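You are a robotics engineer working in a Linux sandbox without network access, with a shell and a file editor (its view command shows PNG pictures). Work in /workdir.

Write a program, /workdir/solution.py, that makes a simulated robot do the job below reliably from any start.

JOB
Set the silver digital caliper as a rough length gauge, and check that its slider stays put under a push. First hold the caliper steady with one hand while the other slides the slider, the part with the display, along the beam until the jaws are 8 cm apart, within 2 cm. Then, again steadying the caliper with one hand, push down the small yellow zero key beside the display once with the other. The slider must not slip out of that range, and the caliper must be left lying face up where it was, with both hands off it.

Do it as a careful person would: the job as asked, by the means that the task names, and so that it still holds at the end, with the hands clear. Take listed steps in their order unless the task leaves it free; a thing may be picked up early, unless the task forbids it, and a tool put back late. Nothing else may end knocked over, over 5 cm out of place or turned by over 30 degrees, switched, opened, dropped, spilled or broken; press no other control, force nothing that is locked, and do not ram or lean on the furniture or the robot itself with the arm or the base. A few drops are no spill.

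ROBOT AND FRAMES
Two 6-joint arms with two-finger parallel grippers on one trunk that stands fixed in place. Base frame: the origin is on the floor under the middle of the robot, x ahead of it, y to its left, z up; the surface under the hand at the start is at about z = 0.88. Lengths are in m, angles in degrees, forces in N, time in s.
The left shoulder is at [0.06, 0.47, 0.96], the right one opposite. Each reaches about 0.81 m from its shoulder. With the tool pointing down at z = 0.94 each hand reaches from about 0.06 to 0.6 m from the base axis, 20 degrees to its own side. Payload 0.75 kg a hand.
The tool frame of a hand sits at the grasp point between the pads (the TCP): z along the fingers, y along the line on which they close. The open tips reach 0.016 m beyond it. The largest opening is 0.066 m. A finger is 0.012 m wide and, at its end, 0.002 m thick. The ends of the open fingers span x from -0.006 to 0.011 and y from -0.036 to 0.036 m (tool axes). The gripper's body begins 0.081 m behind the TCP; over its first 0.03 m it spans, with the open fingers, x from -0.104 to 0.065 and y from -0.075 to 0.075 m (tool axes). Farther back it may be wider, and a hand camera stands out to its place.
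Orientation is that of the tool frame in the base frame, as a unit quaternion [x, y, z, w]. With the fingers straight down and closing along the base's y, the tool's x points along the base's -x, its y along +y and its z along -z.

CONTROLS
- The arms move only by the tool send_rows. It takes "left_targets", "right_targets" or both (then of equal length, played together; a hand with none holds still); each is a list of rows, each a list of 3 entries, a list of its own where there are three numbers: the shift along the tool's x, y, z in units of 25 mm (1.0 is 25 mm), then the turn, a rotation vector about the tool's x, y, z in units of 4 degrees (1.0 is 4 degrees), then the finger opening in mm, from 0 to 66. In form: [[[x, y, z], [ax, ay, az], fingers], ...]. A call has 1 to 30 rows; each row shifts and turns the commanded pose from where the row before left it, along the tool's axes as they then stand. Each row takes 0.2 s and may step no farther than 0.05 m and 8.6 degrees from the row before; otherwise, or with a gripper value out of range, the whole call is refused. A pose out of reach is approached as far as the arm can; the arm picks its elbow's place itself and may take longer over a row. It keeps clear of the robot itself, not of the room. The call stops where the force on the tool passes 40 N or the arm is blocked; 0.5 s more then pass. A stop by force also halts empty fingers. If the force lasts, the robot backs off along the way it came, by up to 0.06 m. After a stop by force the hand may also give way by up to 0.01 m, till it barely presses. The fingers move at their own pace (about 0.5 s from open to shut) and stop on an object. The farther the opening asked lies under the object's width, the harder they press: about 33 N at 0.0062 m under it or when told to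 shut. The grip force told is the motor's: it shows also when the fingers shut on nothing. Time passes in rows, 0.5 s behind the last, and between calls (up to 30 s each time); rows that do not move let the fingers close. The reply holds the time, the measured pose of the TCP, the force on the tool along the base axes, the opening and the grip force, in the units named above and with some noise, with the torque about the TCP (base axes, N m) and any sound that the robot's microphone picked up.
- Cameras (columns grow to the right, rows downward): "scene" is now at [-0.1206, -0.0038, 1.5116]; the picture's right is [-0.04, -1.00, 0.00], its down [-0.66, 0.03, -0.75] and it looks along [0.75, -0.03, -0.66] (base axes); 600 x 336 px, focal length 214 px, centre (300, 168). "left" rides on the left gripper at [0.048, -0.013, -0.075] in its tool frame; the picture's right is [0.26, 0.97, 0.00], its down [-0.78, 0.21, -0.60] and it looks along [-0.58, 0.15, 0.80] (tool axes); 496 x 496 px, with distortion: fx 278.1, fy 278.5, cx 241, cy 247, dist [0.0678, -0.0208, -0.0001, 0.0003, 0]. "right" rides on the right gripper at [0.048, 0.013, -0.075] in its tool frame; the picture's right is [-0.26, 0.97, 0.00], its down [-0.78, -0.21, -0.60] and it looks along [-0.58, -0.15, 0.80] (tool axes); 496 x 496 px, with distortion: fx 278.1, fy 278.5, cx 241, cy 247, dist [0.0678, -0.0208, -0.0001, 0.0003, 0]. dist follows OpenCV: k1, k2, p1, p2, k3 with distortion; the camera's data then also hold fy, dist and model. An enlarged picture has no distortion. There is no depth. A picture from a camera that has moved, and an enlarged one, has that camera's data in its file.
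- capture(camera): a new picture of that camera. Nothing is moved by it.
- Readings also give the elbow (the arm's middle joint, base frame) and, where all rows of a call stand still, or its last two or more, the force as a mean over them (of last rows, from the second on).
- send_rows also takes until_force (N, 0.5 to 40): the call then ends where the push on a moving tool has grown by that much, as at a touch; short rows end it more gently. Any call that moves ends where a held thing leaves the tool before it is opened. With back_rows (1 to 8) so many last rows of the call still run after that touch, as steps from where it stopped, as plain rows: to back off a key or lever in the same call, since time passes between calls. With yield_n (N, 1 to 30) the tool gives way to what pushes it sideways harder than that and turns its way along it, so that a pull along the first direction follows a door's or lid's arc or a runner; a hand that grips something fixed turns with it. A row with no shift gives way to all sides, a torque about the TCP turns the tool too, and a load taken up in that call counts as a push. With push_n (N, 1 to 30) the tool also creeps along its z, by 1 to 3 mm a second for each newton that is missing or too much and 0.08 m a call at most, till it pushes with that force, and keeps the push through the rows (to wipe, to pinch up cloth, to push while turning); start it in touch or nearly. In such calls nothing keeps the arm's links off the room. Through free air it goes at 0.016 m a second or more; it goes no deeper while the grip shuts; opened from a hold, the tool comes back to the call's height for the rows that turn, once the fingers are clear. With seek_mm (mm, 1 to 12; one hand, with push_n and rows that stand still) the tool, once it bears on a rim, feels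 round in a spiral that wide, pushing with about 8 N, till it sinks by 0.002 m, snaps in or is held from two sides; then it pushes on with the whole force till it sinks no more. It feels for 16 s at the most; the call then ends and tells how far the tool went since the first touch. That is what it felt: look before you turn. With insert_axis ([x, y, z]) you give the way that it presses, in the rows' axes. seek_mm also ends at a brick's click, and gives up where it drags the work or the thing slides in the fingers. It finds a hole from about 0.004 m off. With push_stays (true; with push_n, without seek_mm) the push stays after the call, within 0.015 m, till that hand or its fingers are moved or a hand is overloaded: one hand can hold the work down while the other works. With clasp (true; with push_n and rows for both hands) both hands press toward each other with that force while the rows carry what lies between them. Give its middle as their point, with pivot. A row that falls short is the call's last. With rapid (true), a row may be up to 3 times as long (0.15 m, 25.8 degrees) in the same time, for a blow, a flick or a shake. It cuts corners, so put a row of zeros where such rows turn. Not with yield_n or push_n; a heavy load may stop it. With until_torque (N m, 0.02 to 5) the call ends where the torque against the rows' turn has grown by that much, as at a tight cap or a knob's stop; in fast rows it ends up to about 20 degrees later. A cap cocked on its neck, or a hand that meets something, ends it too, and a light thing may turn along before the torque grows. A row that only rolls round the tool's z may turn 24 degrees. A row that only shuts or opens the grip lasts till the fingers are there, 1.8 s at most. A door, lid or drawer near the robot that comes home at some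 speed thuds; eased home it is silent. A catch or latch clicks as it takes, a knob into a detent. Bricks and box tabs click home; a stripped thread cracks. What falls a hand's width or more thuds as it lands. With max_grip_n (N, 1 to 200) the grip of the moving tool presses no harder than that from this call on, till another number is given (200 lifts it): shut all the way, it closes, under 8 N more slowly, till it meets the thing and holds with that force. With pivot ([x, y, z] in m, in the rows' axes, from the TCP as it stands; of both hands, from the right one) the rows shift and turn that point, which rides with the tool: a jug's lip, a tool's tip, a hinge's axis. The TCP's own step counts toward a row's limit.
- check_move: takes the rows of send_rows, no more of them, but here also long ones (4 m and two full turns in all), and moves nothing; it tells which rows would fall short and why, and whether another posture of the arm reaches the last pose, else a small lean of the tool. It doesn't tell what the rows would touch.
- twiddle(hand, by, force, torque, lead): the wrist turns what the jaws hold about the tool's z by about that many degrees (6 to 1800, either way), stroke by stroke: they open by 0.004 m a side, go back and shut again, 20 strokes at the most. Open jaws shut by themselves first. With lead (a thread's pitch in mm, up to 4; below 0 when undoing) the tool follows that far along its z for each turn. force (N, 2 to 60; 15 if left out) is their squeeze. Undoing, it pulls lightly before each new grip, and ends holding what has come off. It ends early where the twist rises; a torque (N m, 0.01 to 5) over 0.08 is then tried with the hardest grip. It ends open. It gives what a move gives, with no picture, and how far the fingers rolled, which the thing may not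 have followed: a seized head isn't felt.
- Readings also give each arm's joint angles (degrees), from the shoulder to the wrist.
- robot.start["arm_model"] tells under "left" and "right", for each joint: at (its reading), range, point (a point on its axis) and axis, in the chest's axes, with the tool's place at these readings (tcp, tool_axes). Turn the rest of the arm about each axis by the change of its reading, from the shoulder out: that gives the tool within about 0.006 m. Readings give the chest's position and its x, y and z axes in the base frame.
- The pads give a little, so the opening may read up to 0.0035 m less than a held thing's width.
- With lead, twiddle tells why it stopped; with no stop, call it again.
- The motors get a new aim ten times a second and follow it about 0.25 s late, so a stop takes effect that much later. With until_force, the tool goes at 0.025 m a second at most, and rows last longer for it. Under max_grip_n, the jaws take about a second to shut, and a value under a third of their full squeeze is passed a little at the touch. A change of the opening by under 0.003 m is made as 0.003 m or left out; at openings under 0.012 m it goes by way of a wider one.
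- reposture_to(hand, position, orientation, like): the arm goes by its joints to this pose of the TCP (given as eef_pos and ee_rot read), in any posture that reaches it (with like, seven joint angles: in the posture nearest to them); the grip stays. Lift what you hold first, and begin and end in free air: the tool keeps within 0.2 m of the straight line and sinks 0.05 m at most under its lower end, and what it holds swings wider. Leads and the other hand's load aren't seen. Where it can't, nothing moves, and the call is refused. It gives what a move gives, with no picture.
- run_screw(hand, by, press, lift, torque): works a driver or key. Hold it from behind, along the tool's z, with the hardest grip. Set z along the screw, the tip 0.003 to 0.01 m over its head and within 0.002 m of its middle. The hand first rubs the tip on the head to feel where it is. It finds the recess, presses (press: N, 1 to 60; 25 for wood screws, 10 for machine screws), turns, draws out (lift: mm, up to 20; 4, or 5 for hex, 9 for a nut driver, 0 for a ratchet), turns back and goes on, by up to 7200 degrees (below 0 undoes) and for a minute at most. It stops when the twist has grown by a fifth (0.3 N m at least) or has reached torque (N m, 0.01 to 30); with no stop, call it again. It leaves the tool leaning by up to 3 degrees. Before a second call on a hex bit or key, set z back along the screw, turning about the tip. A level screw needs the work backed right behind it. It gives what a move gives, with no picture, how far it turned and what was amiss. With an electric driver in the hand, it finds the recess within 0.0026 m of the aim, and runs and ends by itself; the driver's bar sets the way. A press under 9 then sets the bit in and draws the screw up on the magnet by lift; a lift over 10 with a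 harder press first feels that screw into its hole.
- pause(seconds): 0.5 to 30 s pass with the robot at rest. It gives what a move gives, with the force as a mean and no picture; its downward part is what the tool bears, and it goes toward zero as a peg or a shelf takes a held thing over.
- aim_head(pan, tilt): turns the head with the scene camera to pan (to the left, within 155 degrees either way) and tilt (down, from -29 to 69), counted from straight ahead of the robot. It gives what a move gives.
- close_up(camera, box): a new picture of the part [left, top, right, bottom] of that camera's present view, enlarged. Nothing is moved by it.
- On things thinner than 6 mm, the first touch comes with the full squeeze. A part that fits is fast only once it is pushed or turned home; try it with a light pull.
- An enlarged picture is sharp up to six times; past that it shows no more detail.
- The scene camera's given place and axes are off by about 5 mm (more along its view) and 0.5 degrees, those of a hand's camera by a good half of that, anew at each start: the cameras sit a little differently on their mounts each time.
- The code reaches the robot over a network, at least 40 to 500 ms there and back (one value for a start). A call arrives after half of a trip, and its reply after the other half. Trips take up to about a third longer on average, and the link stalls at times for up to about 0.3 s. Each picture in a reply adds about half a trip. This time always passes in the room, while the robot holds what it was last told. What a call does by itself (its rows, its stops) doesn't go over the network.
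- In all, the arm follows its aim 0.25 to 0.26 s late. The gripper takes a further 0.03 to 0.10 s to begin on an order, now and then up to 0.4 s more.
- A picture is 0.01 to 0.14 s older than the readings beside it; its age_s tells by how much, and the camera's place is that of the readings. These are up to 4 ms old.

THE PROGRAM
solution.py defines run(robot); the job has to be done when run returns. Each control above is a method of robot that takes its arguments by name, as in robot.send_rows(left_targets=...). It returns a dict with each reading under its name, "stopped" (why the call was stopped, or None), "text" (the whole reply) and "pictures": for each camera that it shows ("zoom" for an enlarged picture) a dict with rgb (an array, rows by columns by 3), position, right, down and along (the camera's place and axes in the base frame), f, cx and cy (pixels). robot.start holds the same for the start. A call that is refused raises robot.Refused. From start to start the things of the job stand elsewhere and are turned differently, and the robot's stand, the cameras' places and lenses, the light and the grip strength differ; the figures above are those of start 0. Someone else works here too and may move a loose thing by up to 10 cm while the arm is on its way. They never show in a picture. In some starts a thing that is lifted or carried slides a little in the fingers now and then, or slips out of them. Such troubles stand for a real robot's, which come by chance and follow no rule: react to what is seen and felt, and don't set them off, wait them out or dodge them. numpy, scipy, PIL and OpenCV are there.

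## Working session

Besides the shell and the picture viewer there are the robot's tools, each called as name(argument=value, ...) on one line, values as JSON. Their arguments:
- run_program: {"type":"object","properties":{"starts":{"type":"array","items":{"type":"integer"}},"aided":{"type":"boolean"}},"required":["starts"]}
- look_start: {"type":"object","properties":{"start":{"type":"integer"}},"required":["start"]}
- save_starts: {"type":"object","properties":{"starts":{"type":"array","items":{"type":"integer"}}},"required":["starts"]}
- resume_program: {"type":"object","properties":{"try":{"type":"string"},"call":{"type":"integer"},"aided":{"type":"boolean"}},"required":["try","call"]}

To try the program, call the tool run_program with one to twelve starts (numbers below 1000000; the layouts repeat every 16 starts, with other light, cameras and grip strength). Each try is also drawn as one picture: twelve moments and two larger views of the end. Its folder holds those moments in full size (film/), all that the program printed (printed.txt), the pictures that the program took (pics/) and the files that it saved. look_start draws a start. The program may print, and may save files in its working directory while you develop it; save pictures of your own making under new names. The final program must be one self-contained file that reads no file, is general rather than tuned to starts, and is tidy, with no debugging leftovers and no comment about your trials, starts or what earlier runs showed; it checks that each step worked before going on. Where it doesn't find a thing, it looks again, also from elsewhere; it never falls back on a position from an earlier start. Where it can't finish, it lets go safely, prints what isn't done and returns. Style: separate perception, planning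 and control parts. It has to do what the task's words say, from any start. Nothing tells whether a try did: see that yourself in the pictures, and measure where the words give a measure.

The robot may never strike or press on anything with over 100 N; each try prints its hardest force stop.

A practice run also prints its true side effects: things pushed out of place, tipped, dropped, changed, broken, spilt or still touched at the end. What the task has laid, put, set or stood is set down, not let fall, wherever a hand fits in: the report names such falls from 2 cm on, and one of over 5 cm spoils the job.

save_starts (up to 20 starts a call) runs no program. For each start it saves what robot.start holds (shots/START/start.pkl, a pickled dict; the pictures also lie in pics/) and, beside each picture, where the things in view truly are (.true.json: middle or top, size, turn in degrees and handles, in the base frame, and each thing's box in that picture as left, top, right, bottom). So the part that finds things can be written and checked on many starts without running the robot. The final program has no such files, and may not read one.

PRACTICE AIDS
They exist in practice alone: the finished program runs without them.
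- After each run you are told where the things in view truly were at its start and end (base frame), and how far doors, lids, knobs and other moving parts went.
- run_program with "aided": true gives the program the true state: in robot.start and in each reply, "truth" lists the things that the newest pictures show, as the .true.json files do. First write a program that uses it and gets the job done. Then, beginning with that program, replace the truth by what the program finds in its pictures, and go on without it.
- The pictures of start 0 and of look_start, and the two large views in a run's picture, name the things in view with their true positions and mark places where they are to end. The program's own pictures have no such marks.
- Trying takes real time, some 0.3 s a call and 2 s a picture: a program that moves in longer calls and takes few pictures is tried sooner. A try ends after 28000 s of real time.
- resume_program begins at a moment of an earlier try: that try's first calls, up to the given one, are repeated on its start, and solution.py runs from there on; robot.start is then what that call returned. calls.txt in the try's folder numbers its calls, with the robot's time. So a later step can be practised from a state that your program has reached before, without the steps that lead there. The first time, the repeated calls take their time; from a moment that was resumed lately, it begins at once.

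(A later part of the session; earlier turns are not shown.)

```bash
cd /workdir && cat build.sh && wc -l src/* && cat src/a_head.py src/b_shapes.py
```

```text
#!/bin/bash
cd /workdir
if [ "$1" = final ]; then cat src/[a-z]_*.py > solution.py; else cat src/[a-z]_*.py dev/footer.py $1 > solution.py; fi
python -m py_compile solution.py && wc -l solution.py
   76 src/a_head.py
  121 src/b_shapes.py
  322 src/c_perception.py
  150 src/d_planning.py
  148 src/e_control.py
  246 src/f_job.py
 1063 total
"""Set a digital caliper to 8 cm and press its zero key, steadying it with the other hand.

One hand pinches the tail of the beam.  The other, fingers shut, pushes the slider
open by its front face and then presses the yellow key.  The head camera finds the
caliper; the hand cameras measure it against the fingertips before every touch.

Poses are 4x4 matrices; lengths are in m and angles in degrees unless marked.
The caliper's frame: u from the fixed jaw's face toward the tail, v across the beam
away from the long jaws, z up from the top of the beam.
"""
from copy import copy
from dataclasses import dataclass, replace
from itertools import product

import cv2
import numpy as np
from scipy.ndimage import map_coordinates
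from scipy.spatial.transform import Rotation

MM = 1e-3
UP = np.array([0.0, 0.0, 1.0])
HANDS = ("left", "right")

GAP, GAP_TOLERANCE = 80 * MM, 20 * MM
BENCH_Z = 0.88


class JobError(Exception):
    """A step did not work and the job cannot go on."""


# ======================================================================== geometry

def make_pose(rotation=np.eye(3), position=(0.0, 0.0, 0.0)):
    pose = np.eye(4)
    pose[:3, :3], pose[:3, 3] = rotation, position
    return pose


def transform(pose, points):
    return np.asarray(points) @ pose[:3, :3].T + pose[:3, 3]


def turn(axes, degrees):
    return Rotation.from_euler(axes, degrees, degrees=True).as_matrix()


def rotation_vector(rotation):
    return Rotation.from_matrix(rotation).as_rotvec()


def from_rotation_vector(vector):
    return Rotation.from_rotvec(vector).as_matrix()


def heading(pose):
    return np.degrees(np.arctan2(pose[1, 0], pose[0, 0]))


def wrap(degrees):
    return (degrees + 180.0) % 360.0 - 180.0


def blend(start, end, share):
    """The pose that lies the given share of the way from start to end."""
    swing = rotation_vector(start[:3, :3].T @ end[:3, :3])
    return make_pose(start[:3, :3] @ from_rotation_vector(share * swing),
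                     start[:3, 3] + share * (end[:3, 3] - start[:3, 3]))


def distance(start, end):
    """Length and angle between two poses."""
    swing = rotation_vector(start[:3, :3].T @ end[:3, :3])
    return np.linalg.norm(end[:3, 3] - start[:3, 3]), np.degrees(np.linalg.norm(swing))


# ========================================================================== shapes

BEAM_LENGTH, BEAM_WIDTH, BEAM_THICKNESS = 232 * MM, 16 * MM, 3 * MM
BEAM_HEIGHT = 6.5 * MM                       # top of the beam over the slider's underside
SLIDER_BOX = np.array([[1.3, -13.5, -6.5], [65.0, 14.0, 8.4]]) * MM
WHEEL_BOX = np.array([[64.0, -20.0, -6.0], [76.0, -8.0, 2.8]]) * MM
ZERO_KEY = np.array([36.0, -10.8, 9.6]) * MM  # middle of the key's top, jaws shut

# Lines of contrast in mm, each with its brighter side to the left as seen from above:
# (part, weight, height, corners).  A "face" shows only when the jaws are apart.
CALIPER_LINES = (
    ("beam", 0.4, 0.0, ((0, -8), (232, -8))),
    ("beam", 0.4, 0.0, ((232, 8), (6, 8))),
    ("tail", 2.0, 0.0, ((232, -8), (232, 8))),
    ("head", 1.0, 0.0, ((-4, 8), (-12, 8), (-12, -16), (-4, -48), (0, -48))),
    ("head face", 1.0, 0.0, ((0, -48), (0, -8))),
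    ("slider face", 1.0, 0.0, ((0, -15), (0, -48))),
    ("slider", 1.0, 0.0, ((0, -48), (4, -48), (14, -16))),
    ("slider", 0.4, 7.8, ((42, -13.2), (62, -13.2))),
    ("slider", 0.4, 7.8, ((63, 13.7), (5, 13.7))),
    ("slider", 1.0, 8.55, ((6.6, -7.4), (6.6, 9.5), (46.5, 9.5), (46.5, -7.4), (41, -7.4))),
    ("slider", 1.0, 8.55, ((31, -7.4), (21, -7.4))),
    ("slider", 0.5, 9.0, ((12, -12.5), (12, -9))),
    ("slider", 0.5, 9.0, ((20, -9), (20, -12.5))),
    ("slider", 0.5, 9.0, ((32, -12.5), (32, -9))),
    ("slider", 0.5, 9.0, ((40, -9), (40, -12.5))),
)

# A finger in the tool frame, in mm: x, distance outward from its inner face, z.
FINGER_RIM = np.array([[12.6, 7.2, 0.0], [9.1, 0.3, 16.0], [-0.8, 0.0, 15.3], [-6.0, 1.3, 0.0]]) * MM
FINGER_HULLS = (
    np.array([[9.1, 0, 16], [-0.8, 0, 16], [9.1, 2, 16], [-0.8, 2, 16],
              [26, 0, -40], [-15, 0, -40], [26, 28, -40], [-15, 28, -40]]) * MM,
    np.array([[27.5, 0, -36], [-15, 0, -40], [27.5, 28, -36], [-15, 28, -40],
              [34, 0, -58], [-21, 0, -66], [34, 30, -58], [-21, 30, -66]]) * MM,
)
TIP_CORNERS = np.array([[x, y, z] for x, z in ((-0.8, 15.3), (9.1, 16.0)) for y in (-1.2, 1.2)]) * MM
OPEN = 66 * MM

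# The hand as balls (x, y, z, radius): fingers, rail, camera, side bracket, wrist.
HAND_BALLS = np.array(
    [[5, 0, 0, 12], [5, 0, -35, 30]] + [[0, y, -85, 25] for y in (-56, -28, 0, 28, 56)]
    + [[52, 0, -82, 22], [-83, 0, -115, 34], [-45, 0, -120, 22],
       [0, 0, -130, 35], [0, 0, -170, 38], [0, 0, -200, 40]]) * MM
FINGER_BALLS = 2


@dataclass(frozen=True)
class Edges:
    """Short pieces of a thing's lines of contrast, in the thing's own frame."""
    points: np.ndarray
    steps: np.ndarray        # each piece from its beginning to its end
    weights: np.ndarray
    parts: np.ndarray

    @classmethod
    def along(cls, lines, spacing):
        pieces = []
        for part, weight, corners in lines:
            for a, b in zip(corners[:-1], corners[1:]):
                count = max(1, round(np.linalg.norm(b - a) / spacing))
                pieces += [(a + (b - a) * (k + 0.5) / count, (b - a) / count, weight, part)
                           for k in range(count)]
        return cls(*map(np.array, zip(*pieces)))

    def select(self, keep):
        return Edges(self.points[keep], self.steps[keep], self.weights[keep], self.parts[keep])

    def on(self, part):
        return np.char.startswith(self.parts, part)


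def caliper_edges(spacing):
    return Edges.along([(part, weight, np.array([(u, v, z) for u, v in corners]) * MM)
                        for part, weight, z, corners in CALIPER_LINES], spacing)


def on_finger(points, side, opening):
    """Points of a finger's description in the tool frame; side is the sign of its y."""
    return (points + [0.0, opening / 2, 0.0]) * [1, side, 1]


def finger_edges(opening):
    return Edges.along([("finger", 1.0, on_finger(FINGER_RIM, side, opening)[::-side])
                        for side in (-1, 1)], 1 * MM)


def lowest_tip(rotation):
    """The lowest place of the shut fingertips, from the TCP along the base's axes."""
    corners = TIP_CORNERS @ rotation.T
    weights = np.exp((corners[:, 2].min() - corners[:, 2]) / (0.3 * MM))
    return weights @ corners / weights.sum()


@dataclass(frozen=True)
class Caliper:
    pose: np.ndarray
    gap: float

    @classmethod
    def lying(cls, x, y, yaw, gap):
        """A caliper that rests on the bench with the rear of its slider and its tail."""
        rear = SLIDER_BOX[1, 0] + gap
        slope = (BEAM_HEIGHT - BEAM_THICKNESS) / (BEAM_LENGTH - rear)
        return cls(make_pose(turn("ZY", [yaw, np.degrees(slope)]),
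                             [x, y, BENCH_Z + BEAM_HEIGHT + slope * rear]), gap)

    def at(self, point):
        return transform(self.pose, point)

    def spot_of(self, point):
        return transform(np.linalg.inv(self.pose), point)

    def with_gap(self, gap):
        return Caliper.lying(*self.pose[:2, 3], heading(self.pose), gap)

    @property
    def middle(self):
        return self.at([BEAM_LENGTH / 2, 0.0, 0.0])
```

```bash
cd /workdir && cat src/c_perception.py
```

```text
# ====================================================================== perception

DIRECTIONS = 12          # edge directions told apart in a coarse search
UNSEEN = 0.25            # what a hidden piece of edge counts in a coarse search
SIGHT_MARGIN = 18 * MM   # edges this near an arm's outline are not trusted
FINE_EDGES, COARSE_EDGES = caliper_edges(1.5 * MM), caliper_edges(5 * MM)


class View:
    """A picture with its camera, and what is known to stand in the way."""

    def __init__(self, picture, pose=None, balls=(), channel=np.min):
        self.rgb = np.asarray(picture["rgb"], np.float32)
        self.pose = camera_pose(picture) if pose is None else pose
        self.focal = np.array([picture["f"], picture.get("fy", picture["f"])])
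        self.centre = np.array([picture["cx"], picture["cy"]]) - 0.5
        self.distortion = np.array(picture.get("dist", np.zeros(5)), float)
        self.size = np.array(self.rgb.shape[1::-1])
        self.balls = np.reshape(balls, (-1, 4)) + [0.0, 0.0, 0.0, SIGHT_MARGIN]
        self.covered = np.zeros(self.rgb.shape[:2], np.uint8)
        # In its darkest channel all but bare metal is dark: bench, display and keys.
        self.grey = channel(cv2.GaussianBlur(self.rgb, (0, 0), 0.8), axis=2)

    def project(self, points):
        local = (points - self.pose[:3, 3]) @ self.pose[:3, :3]
        x, y = (local[..., k] / np.maximum(local[..., 2], 1e-3) for k in (0, 1))
        k1, k2, p1, p2, k3 = self.distortion
        r2 = np.minimum(x * x + y * y, 2.5)
        radial = 1 + r2 * (k1 + r2 * (k2 + r2 * k3))
        return self.centre + self.focal * np.stack(
            [x * radial + 2 * p1 * x * y + p2 * (r2 + 2 * x * x),
             y * radial + 2 * p2 * x * y + p1 * (r2 + 2 * y * y)], axis=-1)

    def cover_fingers(self, tool, opening):
        for side, hull in product((-1, 1), FINGER_HULLS):
            pixels = self.project(transform(tool, on_finger(hull, side, opening)))
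            outline = cv2.convexHull(np.clip(pixels, -4000, 4000).astype(np.int32))
            cv2.fillConvexPoly(self.covered, outline, 1)
        self.covered = cv2.dilate(self.covered, np.ones((9, 9), np.uint8))

    def shows(self, pixels):
        inside = np.all((pixels > 3) & (pixels < self.size - 4), axis=-1)
        column, row = np.clip(pixels, 0, self.size - 1).astype(int).T
        return inside & (self.covered[row, column] == 0)

    def behind_balls(self, points):
        rays = self.pose[:3, 3] - points
        offsets = self.balls[None, :, :3] - points[:, None]
        share = np.einsum("nbk,nk->nb", offsets, rays) / np.sum(rays ** 2, axis=1)[:, None]
        miss = np.linalg.norm(offsets - np.clip(share, 0, 1)[..., None] * rays[:, None], axis=2)
        return np.any(miss < self.balls[:, 3], axis=1)

    def box_around(self, points):
        pixels = self.project(points)
        low = np.clip(pixels.min(axis=0), 0, self.size - 40)
        high = np.clip(pixels.max(axis=0), low + 39, self.size)
        return [int(edge) for edge in (*low, *high)]


def camera_pose(picture):
    axes = np.array([picture["right"], picture["down"], picture["along"]], float).T
    return make_pose(Rotation.from_matrix(axes).as_matrix(), picture["position"])


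def behind_box(points, eye, box):
    rays = eye - points
    rays = np.where(np.abs(rays) < 1e-9, 1e-9, rays)
    a, b = (box[0] - points) / rays, (box[1] - points) / rays
    return np.maximum(np.minimum(a, b).max(axis=1), 0) < np.maximum(a, b).min(axis=1)


class Model:
    """Edges with an expected pose, and how far the pose and the slider may be off.

    A state holds the departure from what is expected, in units of the doubts:
    a turn about the pivot (3), a shift (3) and the slider's travel (1).
    """

    def __init__(self, edges, pose, pivot, turn_doubt, shift_doubt, gap=0.0, gap_doubt=0.0):
        self.edges, self.expected, self.pivot, self.expected_gap = edges, pose, pivot, gap
        self.doubts = np.r_[np.radians(turn_doubt) * np.ones(3), shift_doubt * np.ones(3), gap_doubt]

    def pose(self, state):
        change = state * self.doubts
        rotation = from_rotation_vector(change[:3])
        return make_pose(rotation, self.pivot - rotation @ self.pivot + change[3:6]) @ self.expected

    def gap(self, state):
        return self.expected_gap + state[6] * self.doubts[6]

    def local_points(self, edges, state):
        return edges.points + np.outer(edges.on("slider"), [self.gap(state), 0.0, 0.0])

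    def pixels(self, view, edges, state):
        return view.project(transform(self.pose(state), self.local_points(edges, state)))

    def unhidden(self, view, state):
        return self.edges

    def layout(self, view, state):
        """The unhidden edges with their pixels, the way to their bright sides, and their weights."""
        edges = self.unhidden(view, state)
        pixels = self.pixels(view, edges, state)
        along = self.pixels(view, replace(edges, points=edges.points + edges.steps), state) - pixels
        length = np.linalg.norm(along, axis=1) + 1e-9
        normals = np.c_[along[:, 1], -along[:, 0]] / length[:, None]
        return edges, pixels, normals, edges.weights * length


class CaliperModel(Model):
    def unhidden(self, view, state):
        pose, gap = self.pose(state), self.gap(state)
        points = self.local_points(self.edges, state)
        eye = transform(np.linalg.inv(pose), view.pose[:3, 3])
        hidden = view.behind_balls(transform(pose, points))
        margin = np.array([[-1, -1, 0], [1, 1, 0]]) * MM + [gap, 0.0, 0.0]
        for box in (SLIDER_BOX, WHEEL_BOX):
            hidden |= behind_box(points, eye, box + margin) & (points[:, 2] < 5 * MM)
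        if gap < 5 * MM:
            hidden |= np.char.endswith(self.edges.parts, "face")
        return self.edges.select(~hidden)


@dataclass(frozen=True)
class Fit:
    state: np.ndarray
    pose: np.ndarray
    gap: float
    found: dict              # for each part, the pixels of edge that were found
    expected: dict           # and those that should have been in sight
    doubt: np.ndarray        # covariance of the state

    def share(self, *parts):
        parts = parts or self.expected
        return sum(self.found[p] for p in parts) / (sum(self.expected[p] for p in parts) + 1e-9)

    def shows(self, *parts):
        return all(self.found[part] > 20 and self.share(part) > 0.6 for part in parts)

    @property
    def merit(self):
        return (sum(self.found.values()) - 0.4 * sum(self.expected.values())
                - 1.5 * np.sum(self.state ** 2))


def find_steps(view, pixels, normals, reach, contrast):
    """For each piece, the offset along its normal to a step up in brightness, or NaN."""
    offsets = np.arange(-reach - 1.5, reach + 1.6, 0.5)
    spots = pixels[:, None] + offsets[:, None] * normals[:, None]
    profile = map_coordinates(view.grey, [spots[..., 1], spots[..., 0]], order=1, mode="nearest")
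    rise = profile[:, 4:] - profile[:, :-4]
    level = (profile[:, 4:] + profile[:, :-4]) / 2 + 20
    left, peak, right = rise[:, :-2], rise[:, 1:-1], rise[:, 2:]
    strength = np.where((peak >= left) & (peak > right), peak / level[:, 1:-1], 0)
    offsets = offsets[3:-3]
    best = np.argmax(np.minimum(strength, 3 * contrast) * (1 - 0.5 * (offsets / reach) ** 2), axis=1)
    pick = np.arange(len(pixels)), best
    bend = np.minimum(left[pick] - 2 * peak[pick] + right[pick], -1e-6)
    exact = offsets[best] + 0.25 * (left[pick] - right[pick]) / bend
    return np.where(strength[pick] > contrast, exact, np.nan)


def improve(view, model, state, edges, directions, errors, weights):
    """One Gauss-Newton step that moves the edges by the errors along the directions."""
    here = model.pixels(view, edges, state)
    slopes = np.array([np.sum((model.pixels(view, edges, state + 1e-3 * unit) - here) * directions, axis=1)
                       for unit in np.eye(7)]).T / 1e-3
    doubt = np.linalg.inv(slopes.T @ (weights[:, None] * slopes) + np.eye(7))
    return state + doubt @ (slopes.T @ (weights * errors) - state), doubt


def refine(view, model, state, reaches=(8, 6, 4, 3, 2, 2), contrast=0.14):
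    """Pull the model onto the picture's edges."""
    for reach in reaches:
        edges, pixels, normals, weights = model.layout(view, state)
        weights = weights * view.shows(pixels)
        errors = find_steps(view, pixels, normals, reach, contrast)
        hit, errors = np.isfinite(errors), np.nan_to_num(errors)
        trust = 0.15 * weights * hit / (1 + (3 * errors / reach) ** 2)
        state, doubt = improve(view, model, state, edges, normals, errors, trust)
    found = weights * (hit & (np.abs(errors) < 1.2))
    parts = {part.split()[0] for part in model.edges.parts}
    return Fit(state, model.pose(state), model.gap(state),
               {part: found[edges.on(part)].sum() for part in parts},
               {part: weights[edges.on(part)].sum() for part in parts}, doubt)


def direction_maps(grey, unseen, slack):
    """For each direction, how clearly a step up in brightness lies within slack pixels."""
    level = np.log(grey + 20)
    dx, dy = (cv2.Sobel(level, cv2.CV_32F, k, 1 - k) / 8 for k in (1, 0))
    strength = np.clip((np.hypot(dx, dy) - 0.04) / 0.12, 0, 1)
    angle = np.arctan2(dy, dx)
    spread = np.ones((2 * slack + 1,) * 2, np.uint8)
    maps = []
    for k in range(DIRECTIONS):
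        agrees = np.clip((np.cos(angle - 2 * np.pi * k / DIRECTIONS) - 0.8) / 0.14, 0, 1)
        near = cv2.blur(cv2.dilate((strength * agrees).astype(np.float32), spread), (3, 3))
        maps.append(np.where(unseen, np.float32(UNSEEN), near))
    return np.array(maps)


def score_shifts(maps, pixels, normals, weights, size):
    """How well the edges fit the maps when shifted right and down by 0 .. size - 1 pixels."""
    bins = np.round(np.arctan2(normals[:, 1], normals[:, 0]) * DIRECTIONS / (2 * np.pi)).astype(int)
    corners = np.round(pixels).astype(int)
    inside = np.all((corners >= 0) & (corners + size <= maps.shape[:0:-1]), axis=1)
    score = np.zeros(size[::-1], np.float32)
    for k, (x, y), weight in zip(bins[inside] % DIRECTIONS, corners[inside], weights[inside]):
        score += np.float32(weight) * maps[k, y:y + size[1], x:x + size[0]]
    return (score + UNSEEN * weights[~inside].sum()) / (weights.sum() + 1e-9)


def search(view, model, coarse_edges, reach, tries, contrast=0.14):
    """Find the model within reach pixels of where it is expected."""
    half = reach // 2
    shrunk = cv2.resize(view.grey, None, fx=0.5, fy=0.5, interpolation=cv2.INTER_AREA)
    covered = cv2.resize(view.covered, shrunk.shape[::-1], interpolation=cv2.INTER_NEAREST) > 0
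    maps = np.pad(direction_maps(shrunk, covered, 1), [(0, 0)] + [(2 * half, 2 * half)] * 2,
                  constant_values=UNSEEN)
    coarse = copy(model)
    coarse.edges = coarse_edges
    guesses = []
    for state in np.random.default_rng(0).normal(size=(tries, 7)) * (np.arange(tries) > 0)[:, None]:
        edges, pixels, normals, weights = coarse.layout(view, state)
        near = np.all((pixels > -reach) & (pixels < view.size + reach), axis=1)
        if near.sum() < 6:
            continue
        score = score_shifts(maps, pixels[near] / 2 + half, normals[near], np.sqrt(weights[near]),
                             np.array([2 * half + 1] * 2))
        _, best, _, corner = cv2.minMaxLoc(score)
        guesses.append((best, state, edges.select(near), pixels[near] + 2 * (np.array(corner) - half)))
    fits = [refine(view, model, np.zeros(7), contrast=contrast)]
    for _, state, edges, targets in sorted(guesses, key=lambda guess: -guess[0])[:6]:
        twice = edges.select(np.repeat(np.arange(len(targets)), 2))
        axes = np.tile(np.eye(2), (len(targets), 1))
        for _ in range(3):
            errors = (targets - model.pixels(view, edges, state)).ravel()
            state, _ = improve(view, model, state, twice, axes, errors, np.full(len(errors), 0.1))
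        fits.append(refine(view, model, state, contrast=contrast))
    return max(fits, key=lambda fit: fit.merit)


def fit_fingers(view, tool, opening):
    """The tool's pose as the hand's own camera sees its open fingers, or None."""
    edges = finger_edges(opening)
    model = Model(edges, tool, view.pose[:3, 3], 0.3, 3 * MM)
    fit = search(view, model, edges.select(slice(None, None, 2)), 30, 8, contrast=0.08)
    return fit if fit.share() > 0.7 else None


def scan_bench(view, area, gap):
    """The likeliest places of the caliper in an area (x0, y0, x1, y1) of the bench."""
    cell, border = 2 * MM, 70
    xs, ys = (np.arange(area[k] - border * cell, area[k + 2] + border * cell, cell) for k in (0, 1))
    grid = np.stack([*np.meshgrid(xs, ys), np.full((len(ys), len(xs)), BENCH_Z + BEAM_HEIGHT)], axis=-1)
    pixels = view.project(grid).astype(np.float32)
    plan = cv2.remap(view.grey, pixels[..., 0], pixels[..., 1], cv2.INTER_LINEAR,
                     borderMode=cv2.BORDER_REPLICATE)
    maps = direction_maps(plan, np.zeros(plan.shape, bool), 1)
    size = np.array(plan.shape[::-1]) - 2 * border
    centre = np.r_[np.mean(np.reshape(area, (2, 2)), axis=0), BENCH_Z + BEAM_HEIGHT]
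    best, best_yaw = np.zeros(size[::-1], np.float32), np.zeros(size[::-1])
    for yaw in np.arange(-180, 180, 2.0):
        caliper = centred_caliper(centre, yaw, gap)
        model = CaliperModel(COARSE_EDGES, caliper.pose, centre, 0, 0, gap)
        edges = model.unhidden(view, np.zeros(7))
        points = caliper.at(model.local_points(edges, np.zeros(7)))
        rays = view.pose[:3, 3] - points
        points += rays * (centre[2] - points[:, 2:]) / rays[:, 2:]
        normals = np.cross(UP, edges.steps @ caliper.pose[:3, :3].T)
        score = score_shifts(maps, (points - centre)[:, :2] / cell + border, normals, edges.weights, size)
        best_yaw[score > best] = yaw
        best = np.maximum(best, score)
    places = []
    for _ in range(2):
        column, row = cv2.minMaxLoc(best)[3]
        places.append(centred_caliper([xs[column + border], ys[row + border]], best_yaw[row, column], gap))
        cv2.circle(best, (column, row), 10, 0, -1)
    return places


def centred_caliper(middle, yaw, gap):
    x, y = middle[:2] - turn("z", yaw)[:2, 0] * BEAM_LENGTH / 2
    return Caliper.lying(x, y, yaw, gap)


def fit_from_head(view, caliper):
    """The caliper in an enlarged picture of the head camera."""
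    model = CaliperModel(FINE_EDGES, caliper.pose, caliper.middle, np.array([1, 1, 2.5]),
                         np.array([10, 10, 4]) * MM, caliper.gap, 4 * MM)
    return search(view, model, COARSE_EDGES, 30, 40)


def pixels_in_sight(view, caliper):
    """How much of the caliper's edges a picture should show."""
    model = CaliperModel(FINE_EDGES, caliper.pose, caliper.middle, 0, 0, caliper.gap)
    _, pixels, _, weights = model.layout(view, np.zeros(7))
    return weights @ view.shows(pixels)


@dataclass(frozen=True)
class Doubt:
    """How far a hand may be off against the caliper, and the search that this calls for."""
    turn: float
    shift: float
    reach: int
    tries: int


ROUGH = Doubt(3.0, 7 * MM, 80, 250)       # at a hand's first look
NEAR = Doubt(1.5, 3 * MM, 30, 50)         # after a long move
CLOSE = Doubt(0.4, 0.6 * MM, 30, 20)      # after a short one


def fit_from_hand(view, caliper, tool, doubt, gap_doubt):
    """The caliper in a hand's picture."""
    model = CaliperModel(FINE_EDGES, caliper.pose, tool[:3, 3], doubt.turn, doubt.shift,
                         caliper.gap, gap_doubt)
    return search(view, model, COARSE_EDGES, doubt.reach, doubt.tries)
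```

```bash
cd /workdir && cat src/d_planning.py src/e_control.py
```

```text
# ======================================================================== planning

SHOULDERS = {"left": np.array([0.06, 0.47, 0.96]), "right": np.array([0.06, -0.47, 0.96])}
UPPER_ARM, FOREARM, WRIST_TO_TCP = np.array([0.0595, 0.0, 0.3]), 0.3, 0.1998
# Waist, shoulder, elbow, forearm roll, wrist pitch, wrist roll.  The ranges leave out
# the stretched elbow and the straight wrist, where the arm cannot be steered finely.
JOINT_RANGES = np.array([[-170, 170], [-100, 66], [32, 170], [-130, 130], [12, 122], [-168, 168]])
JOINT_COMFORT = np.array([10, 15, 35, 30, 25, 20])

GRIP_SPOT = np.array([218.0, 0.0, -3.3]) * MM     # on the bench, to both sides of the beam's tail
PUSH_SPOT = np.array([0.0, -1.0, 0.0]) * MM       # at the foot of the slider's front, jaws shut
KEY_SPOT = ZERO_KEY - [0.0, 1.2 * MM, 0.0]        # toward the rim, clear of the display
RUN_UP, LEAST_RUN_UP = 14 * MM, 8 * MM            # with shut jaws there is only the head to start on
SURVEY_SPOT = np.array([35.0, -15.0, 0.0]) * MM   # between the jaws
SURVEY_RANGES = np.array([100, 80]) * MM
GRIP_HOVERS = np.array([100, 40, 12]) * MM
WORK_HOVERS = np.array([40, 14]) * MM
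CLEAR_HEIGHT = 100 * MM
LEAST_ROOM, AMPLE_ROOM = 8 * MM, 45 * MM


def joints_for(hand, tool):
    wrist = tool[:3, 3] - WRIST_TO_TCP * tool[:3, 2] - SHOULDERS[hand]
    upper, crank = np.linalg.norm(UPPER_ARM), np.arctan2(UPPER_ARM[0], UPPER_ARM[2])
    bend = np.arccos(np.clip((wrist @ wrist - upper ** 2 - FOREARM ** 2) / (2 * upper * FOREARM), -1, 1))
    waist = np.arctan2(wrist[1], wrist[0])
    shoulder = (np.arctan2(np.hypot(*wrist[:2]), wrist[2]) - crank
                - np.arctan2(FOREARM * np.sin(bend), upper + FOREARM * np.cos(bend)))
    rest = turn("ZY", np.degrees([waist, shoulder + bend + crank])).T @ tool[:3, :3]
    return np.degrees([waist, shoulder, bend + crank, np.arctan2(rest[1, 2], rest[0, 2]),
                       np.arccos(np.clip(rest[2, 2], -1, 1)), np.arctan2(rest[2, 1], -rest[2, 0])])


def arm_at(hand, joints):
    """The elbow, the wrist and the tool's pose."""
    elbow = SHOULDERS[hand] + turn("ZY", joints[:2]) @ UPPER_ARM
    forearm = turn("ZY", [joints[0], joints[1] + joints[2]])
    wrist = elbow + FOREARM * forearm[:, 2]
    rotation = forearm @ turn("ZYZ", joints[3:])
    return elbow, wrist, make_pose(rotation, wrist + WRIST_TO_TCP * rotation[:, 2])


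def tool_for(hand, joints):
    return arm_at(hand, joints)[2]


def arm_balls(hand, joints):
    elbow, wrist, tool = arm_at(hand, joints)
    return np.r_[np.c_[transform(tool, HAND_BALLS[:, :3]), HAND_BALLS[:, 3]],
                 np.c_[np.linspace(wrist, elbow, 7)[1:], np.full(6, 38 * MM)]]


def room_between(balls, others):
    apart = np.linalg.norm(balls[:, None, :3] - others[:, :3], axis=2)
    return np.min(apart - balls[:, 3:] - others[:, 3])


def rest_pose(hand):
    """Beside the work, out of the head camera's sight of it."""
    side = np.sign(SHOULDERS[hand][1])
    return make_pose(turn("ZX", [180, 180]), [0.27, 0.31 * side, 1.12])


def tool_over(caliper, attitude, spot, height=0.0):
    """The tool's pose that has the fingertips at a height over a spot of the caliper."""
    rotation = turn("z", heading(caliper.pose)) @ attitude
    return make_pose(rotation, caliper.at(spot) + height * UP - lowest_tip(rotation))


def survey_pose(caliper, attitude, survey_range=SURVEY_RANGES[0]):
    """The tool's pose in which its camera sees both jaws past the open fingers."""
    rotation = turn("z", heading(caliper.pose)) @ attitude
    return make_pose(rotation, caliper.at(SURVEY_SPOT) - survey_range * rotation[:, 2])


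def along_beam(length):
    return np.array([length, 0.0, 0.0])


@dataclass(frozen=True)
class Stance:
    """How one hand stands to the caliper for its share of the job."""
    hand: str
    attitude: np.ndarray     # the tool's rotation in a level frame along the beam
    cost: float
    balls: np.ndarray        # all that the arm takes up while it works
    way_in: np.ndarray       # and on its way from rest


def crowding(room):
    return np.inf if room < LEAST_ROOM else 3 * max(0.0, 1 - room / AMPLE_ROOM) ** 2


def try_stance(hand, attitude, tools, cost):
    """The stance in which a hand goes through the poses in their order, or None if it cannot."""
    joints = np.array([joints_for(hand, tool) for tool in tools])
    margins = np.minimum(joints - JOINT_RANGES[:, 0], JOINT_RANGES[:, 1] - joints).min(axis=0)
    if margins.min() < 0 or np.ptp(joints, axis=0).max() > 90:
        return None
    balls = np.array([arm_balls(hand, posture) for posture in joints])
    body = balls[:, FINGER_BALLS:]
    cost += 3 * np.sum(np.maximum(0, 1 - margins / JOINT_COMFORT) ** 2)
    cost += crowding(np.min(body[..., 2] - body[..., 3]) - BENCH_Z)
    way_in = [arm_balls(hand, posture)
              for posture in np.linspace(joints_for(hand, rest_pose(hand)), joints[0], 8)]
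    return Stance(hand, attitude, cost, np.concatenate(balls), np.concatenate(way_in))


def holding_stances(caliper):
    """The fingers close level across the beam; the hand may lean along it."""
    for hand, facing, lean in product(HANDS, (0, 180), range(-40, 41, 5)):
        attitude = turn("ZYX", [facing, lean, 180])
        tools = [tool_over(caliper, attitude, GRIP_SPOT, height) for height in (GRIP_HOVERS[0], 0.0)]
        yield try_stance(hand, attitude, tools, 0.5 * (lean / 30) ** 2)


def working_stances(caliper):
    """The tips' edge lies about across the beam, its end at the camera a little raised."""
    key = KEY_SPOT + along_beam(GAP)
    spots = [PUSH_SPOT - along_beam(LEAST_RUN_UP), PUSH_SPOT + along_beam(GAP), key + WORK_HOVERS[0] * UP, key]
    for hand, skew, pitch, lean in product(HANDS, range(-75, 76, 15), (-12, -22), range(-40, 41, 10)):
        attitude = turn("ZYX", [90 + skew, pitch, 180 + lean])
        tools = [survey_pose(caliper, attitude)] + [tool_over(caliper, attitude, spot) for spot in spots]
        cost = (skew / 75) ** 2 + 0.3 * (pitch / 22) ** 2 + 0.4 * (lean / 40) ** 2
        cost += 6 * max(0.0, -attitude[0, 2]) ** 2                     # the hand overhangs the slider
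        cost += 20 * (max(0.0, attitude[0, 0]) * attitude[2, 0]) ** 2  # the raised end leads and may climb
        cost += 0.6 * np.clip(skew / 30, 0, 1)                         # the fingers hide the slider
        yield try_stance(hand, attitude, tools, cost)


def plan_stances(caliper):
    """The easiest pair of stances, holding and working, in which the arms keep apart."""
    holding, working = ([stance for stance in stances(caliper) if stance]
                        for stances in (holding_stances, working_stances))
    pairs = sorted(((hold, work) for hold, work in product(holding, working) if hold.hand != work.hand),
                   key=lambda pair: pair[0].cost + pair[1].cost)
    best, least = None, np.inf
    for hold, work in pairs:
        if hold.cost + work.cost >= least:
            break
        standing = hold.balls[len(hold.balls) // 2:]
        resting = work.way_in[:len(standing)]
        room = min(room_between(standing, np.r_[work.balls, work.way_in]), room_between(resting, hold.way_in))
        if hold.cost + work.cost + crowding(room) < least:
            best, least = (hold, work), hold.cost + work.cost + crowding(room)
    if best is None:
        raise JobError("the two hands cannot both get at the caliper")
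    return best


# ========================================================================= control

ROW_SHIFT, ROW_TURN, ROWS_A_CALL = 25 * MM, 4.0, 30
FAST, SLOW, GENTLE = 22 * MM, 6 * MM, 3 * MM       # the mean way of a row
# How far friction keeps each joint from its aim after it has risen, and after it has fallen.
FIRST_LAGS = np.array([[-0.2, -0.55, -0.45, -0.2, -0.15, -0.3], [0.2, 1.65, 0.45, 0.2, 0.5, 0.3]])
READING_NOISE = np.array([0.06, 0.1, 0.2, 0.4, 0.3, 0.6])
JOINT_STIFFNESS = np.array([165, 275, 400, 40, 40, np.inf])    # N m / rad


class Body:
    """The link to the robot, with its newest readings and a count of the clicks it has heard."""

    def __init__(self, robot):
        self.robot, self.readings, self.clicks = robot, robot.start, 0

    def call(self, control, **arguments):
        try:
            reply = getattr(self.robot, control)(**arguments)
        except self.robot.Refused as refusal:
            raise JobError(f"{control} was refused: {refusal}") from refusal
        self.clicks += str(reply.get("heard")).count("click")
        if "left_eef_pos" in reply:
            self.readings = reply
        return reply

    def picture(self, camera):
        return self.call("capture", camera=camera)["pictures"][camera]


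def row_between(start, end, opening):
    step = np.linalg.inv(start) @ end
    return [(step[:3, 3] / ROW_SHIFT).tolist(),
            (np.degrees(rotation_vector(step[:3, :3])) / ROW_TURN).tolist(), float(opening / MM)]


class Arm:
    """One soft arm.  Its poses are those that its camera has confirmed, not the bare readings."""

    def __init__(self, body, hand):
        self.body, self.hand = body, hand
        self.aim, self.opening = self.reading, OPEN
        self.lags = FIRST_LAGS.copy()
        self.twist, self.shift = np.eye(3), np.zeros(3)
        self.mount = np.linalg.inv(self.reading) @ camera_pose(body.readings["pictures"][hand])

    @property
    def reading(self):
        readings = self.body.readings
        return make_pose(Rotation.from_quat(readings[f"{self.hand}_ee_rot"]).as_matrix(),
                         readings[f"{self.hand}_eef_pos"])

    @property
    def joints(self):
        return joints_for(self.hand, self.reading)

    @property
    def width(self):
        return max(0.0, self.body.readings[f"{self.hand}_width"])

    @property
    def tool(self):
        return self.corrected(self.reading)

    @property
    def tip(self):
        return self.tool[:3, 3] + lowest_tip(self.tool[:3, :3])

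    @property
    def balls(self):
        return arm_balls(self.hand, self.joints)

    def corrected(self, reading):
        return make_pose(self.twist @ reading[:3, :3], reading[:3, 3] + self.shift)

    def correct(self, tool):
        """Take in where the tool has been seen to be."""
        reading = self.reading
        self.twist, self.shift = tool[:3, :3] @ reading[:3, :3].T, tool[:3, 3] - reading[:3, 3]

    def play(self, aims):
        """Send the arm through the aims, a row for each."""
        for first in range(0, len(aims), ROWS_A_CALL):
            poses = [self.aim, *aims[first:first + ROWS_A_CALL]]
            rows = [row_between(a, b, self.opening) for a, b in zip(poses[:-1], poses[1:])]
            stopped = self.body.call("send_rows", **{f"{self.hand}_targets": rows})["stopped"]
            self.aim = self.reading if stopped else poses[-1]
            if stopped:
                raise JobError(f"the {self.hand} arm was stopped: {stopped}")

    def set_fingers(self, opening):
        if opening != self.opening:
            self.opening = opening
            self.play([self.aim] * 4)

    def way(self, start, end, pace, eased=True):
        """Aims from one set of joint angles to another."""
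        length, angle = distance(tool_for(self.hand, start), tool_for(self.hand, end))
        count = int(np.ceil(max(length / pace, angle / 4, np.abs(end - start).max() / 4, 1e-6)))
        shares = np.arange(1, count + 1) / count
        if eased:
            shares = (1 - np.cos(np.pi * shares)) / 2
        return [tool_for(self.hand, start + share * (end - start)) for share in shares]

    def wind_up(self, joints, force):
        """How far past their places the joints must aim to press with a force."""
        here = tool_for(self.hand, joints)[:3, 3]
        levers = np.array([tool_for(self.hand, joints + 0.1 * unit)[:3, 3] - here for unit in np.eye(6)])
        return np.degrees(levers @ force / np.radians(0.1) / JOINT_STIFFNESS)

    def move(self, goal, pace=SLOW, force=None):
        """One move that aims past the goal by each joint's lag, and by a force if it ends in touch.

        A move into touch keeps its speed to the end, so that a key does not chatter.
        """
        start, aimed = self.joints, joints_for(self.hand, self.aim)
        end = joints_for(self.hand, make_pose(self.twist.T @ goal[:3, :3], goal[:3, 3] - self.shift))
        lag = np.clip(start - aimed, *self.lags)
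        sure = np.clip(np.array([end - start, start - end]) / READING_NOISE, 0, 1)
        lag += np.sum(sure * (self.lags - lag), axis=0)
        last = end - lag + (0 if force is None else self.wind_up(end, force))
        aims = self.way(aimed, start - lag, FAST) + self.way(start - lag, last, pace, eased=force is None)
        self.play(aims + aims[-1:] * 2)
        if force is None:
            self.learn_lags(start, last)

    def learn_lags(self, start, aimed):
        """A joint that has turned lags by its full friction; one that has not, by no more."""
        now = self.joints
        turned = np.array([now - start, start - now]) > 3 * READING_NOISE
        beyond = now - aimed - np.clip(now - aimed, *self.lags)
        change = np.where(turned.any(axis=0), turned * (now - aimed - self.lags), beyond)
        self.lags = np.sort(self.lags + 0.5 * np.clip(change, -0.5, 0.5), axis=0)

    def rise(self, height):
        """Lift the hand by the shoulder alone, which can be done from any posture."""
        lever = np.linalg.norm((self.reading[:3, 3] - SHOULDERS[self.hand])[:2])
        self.move(self.corrected(tool_for(self.hand, self.joints - np.degrees(height / lever) * np.eye(6)[1])))

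    def rest(self):
        """Clear the bench and go to rest with open fingers."""
        missing = CLEAR_HEIGHT - (self.reading[2, 3] - BENCH_Z)
        if missing > 10 * MM:
            self.rise(missing)
        self.twist, self.shift, self.opening = np.eye(3), np.zeros(3), OPEN
        self.move(rest_pose(self.hand), FAST)
```

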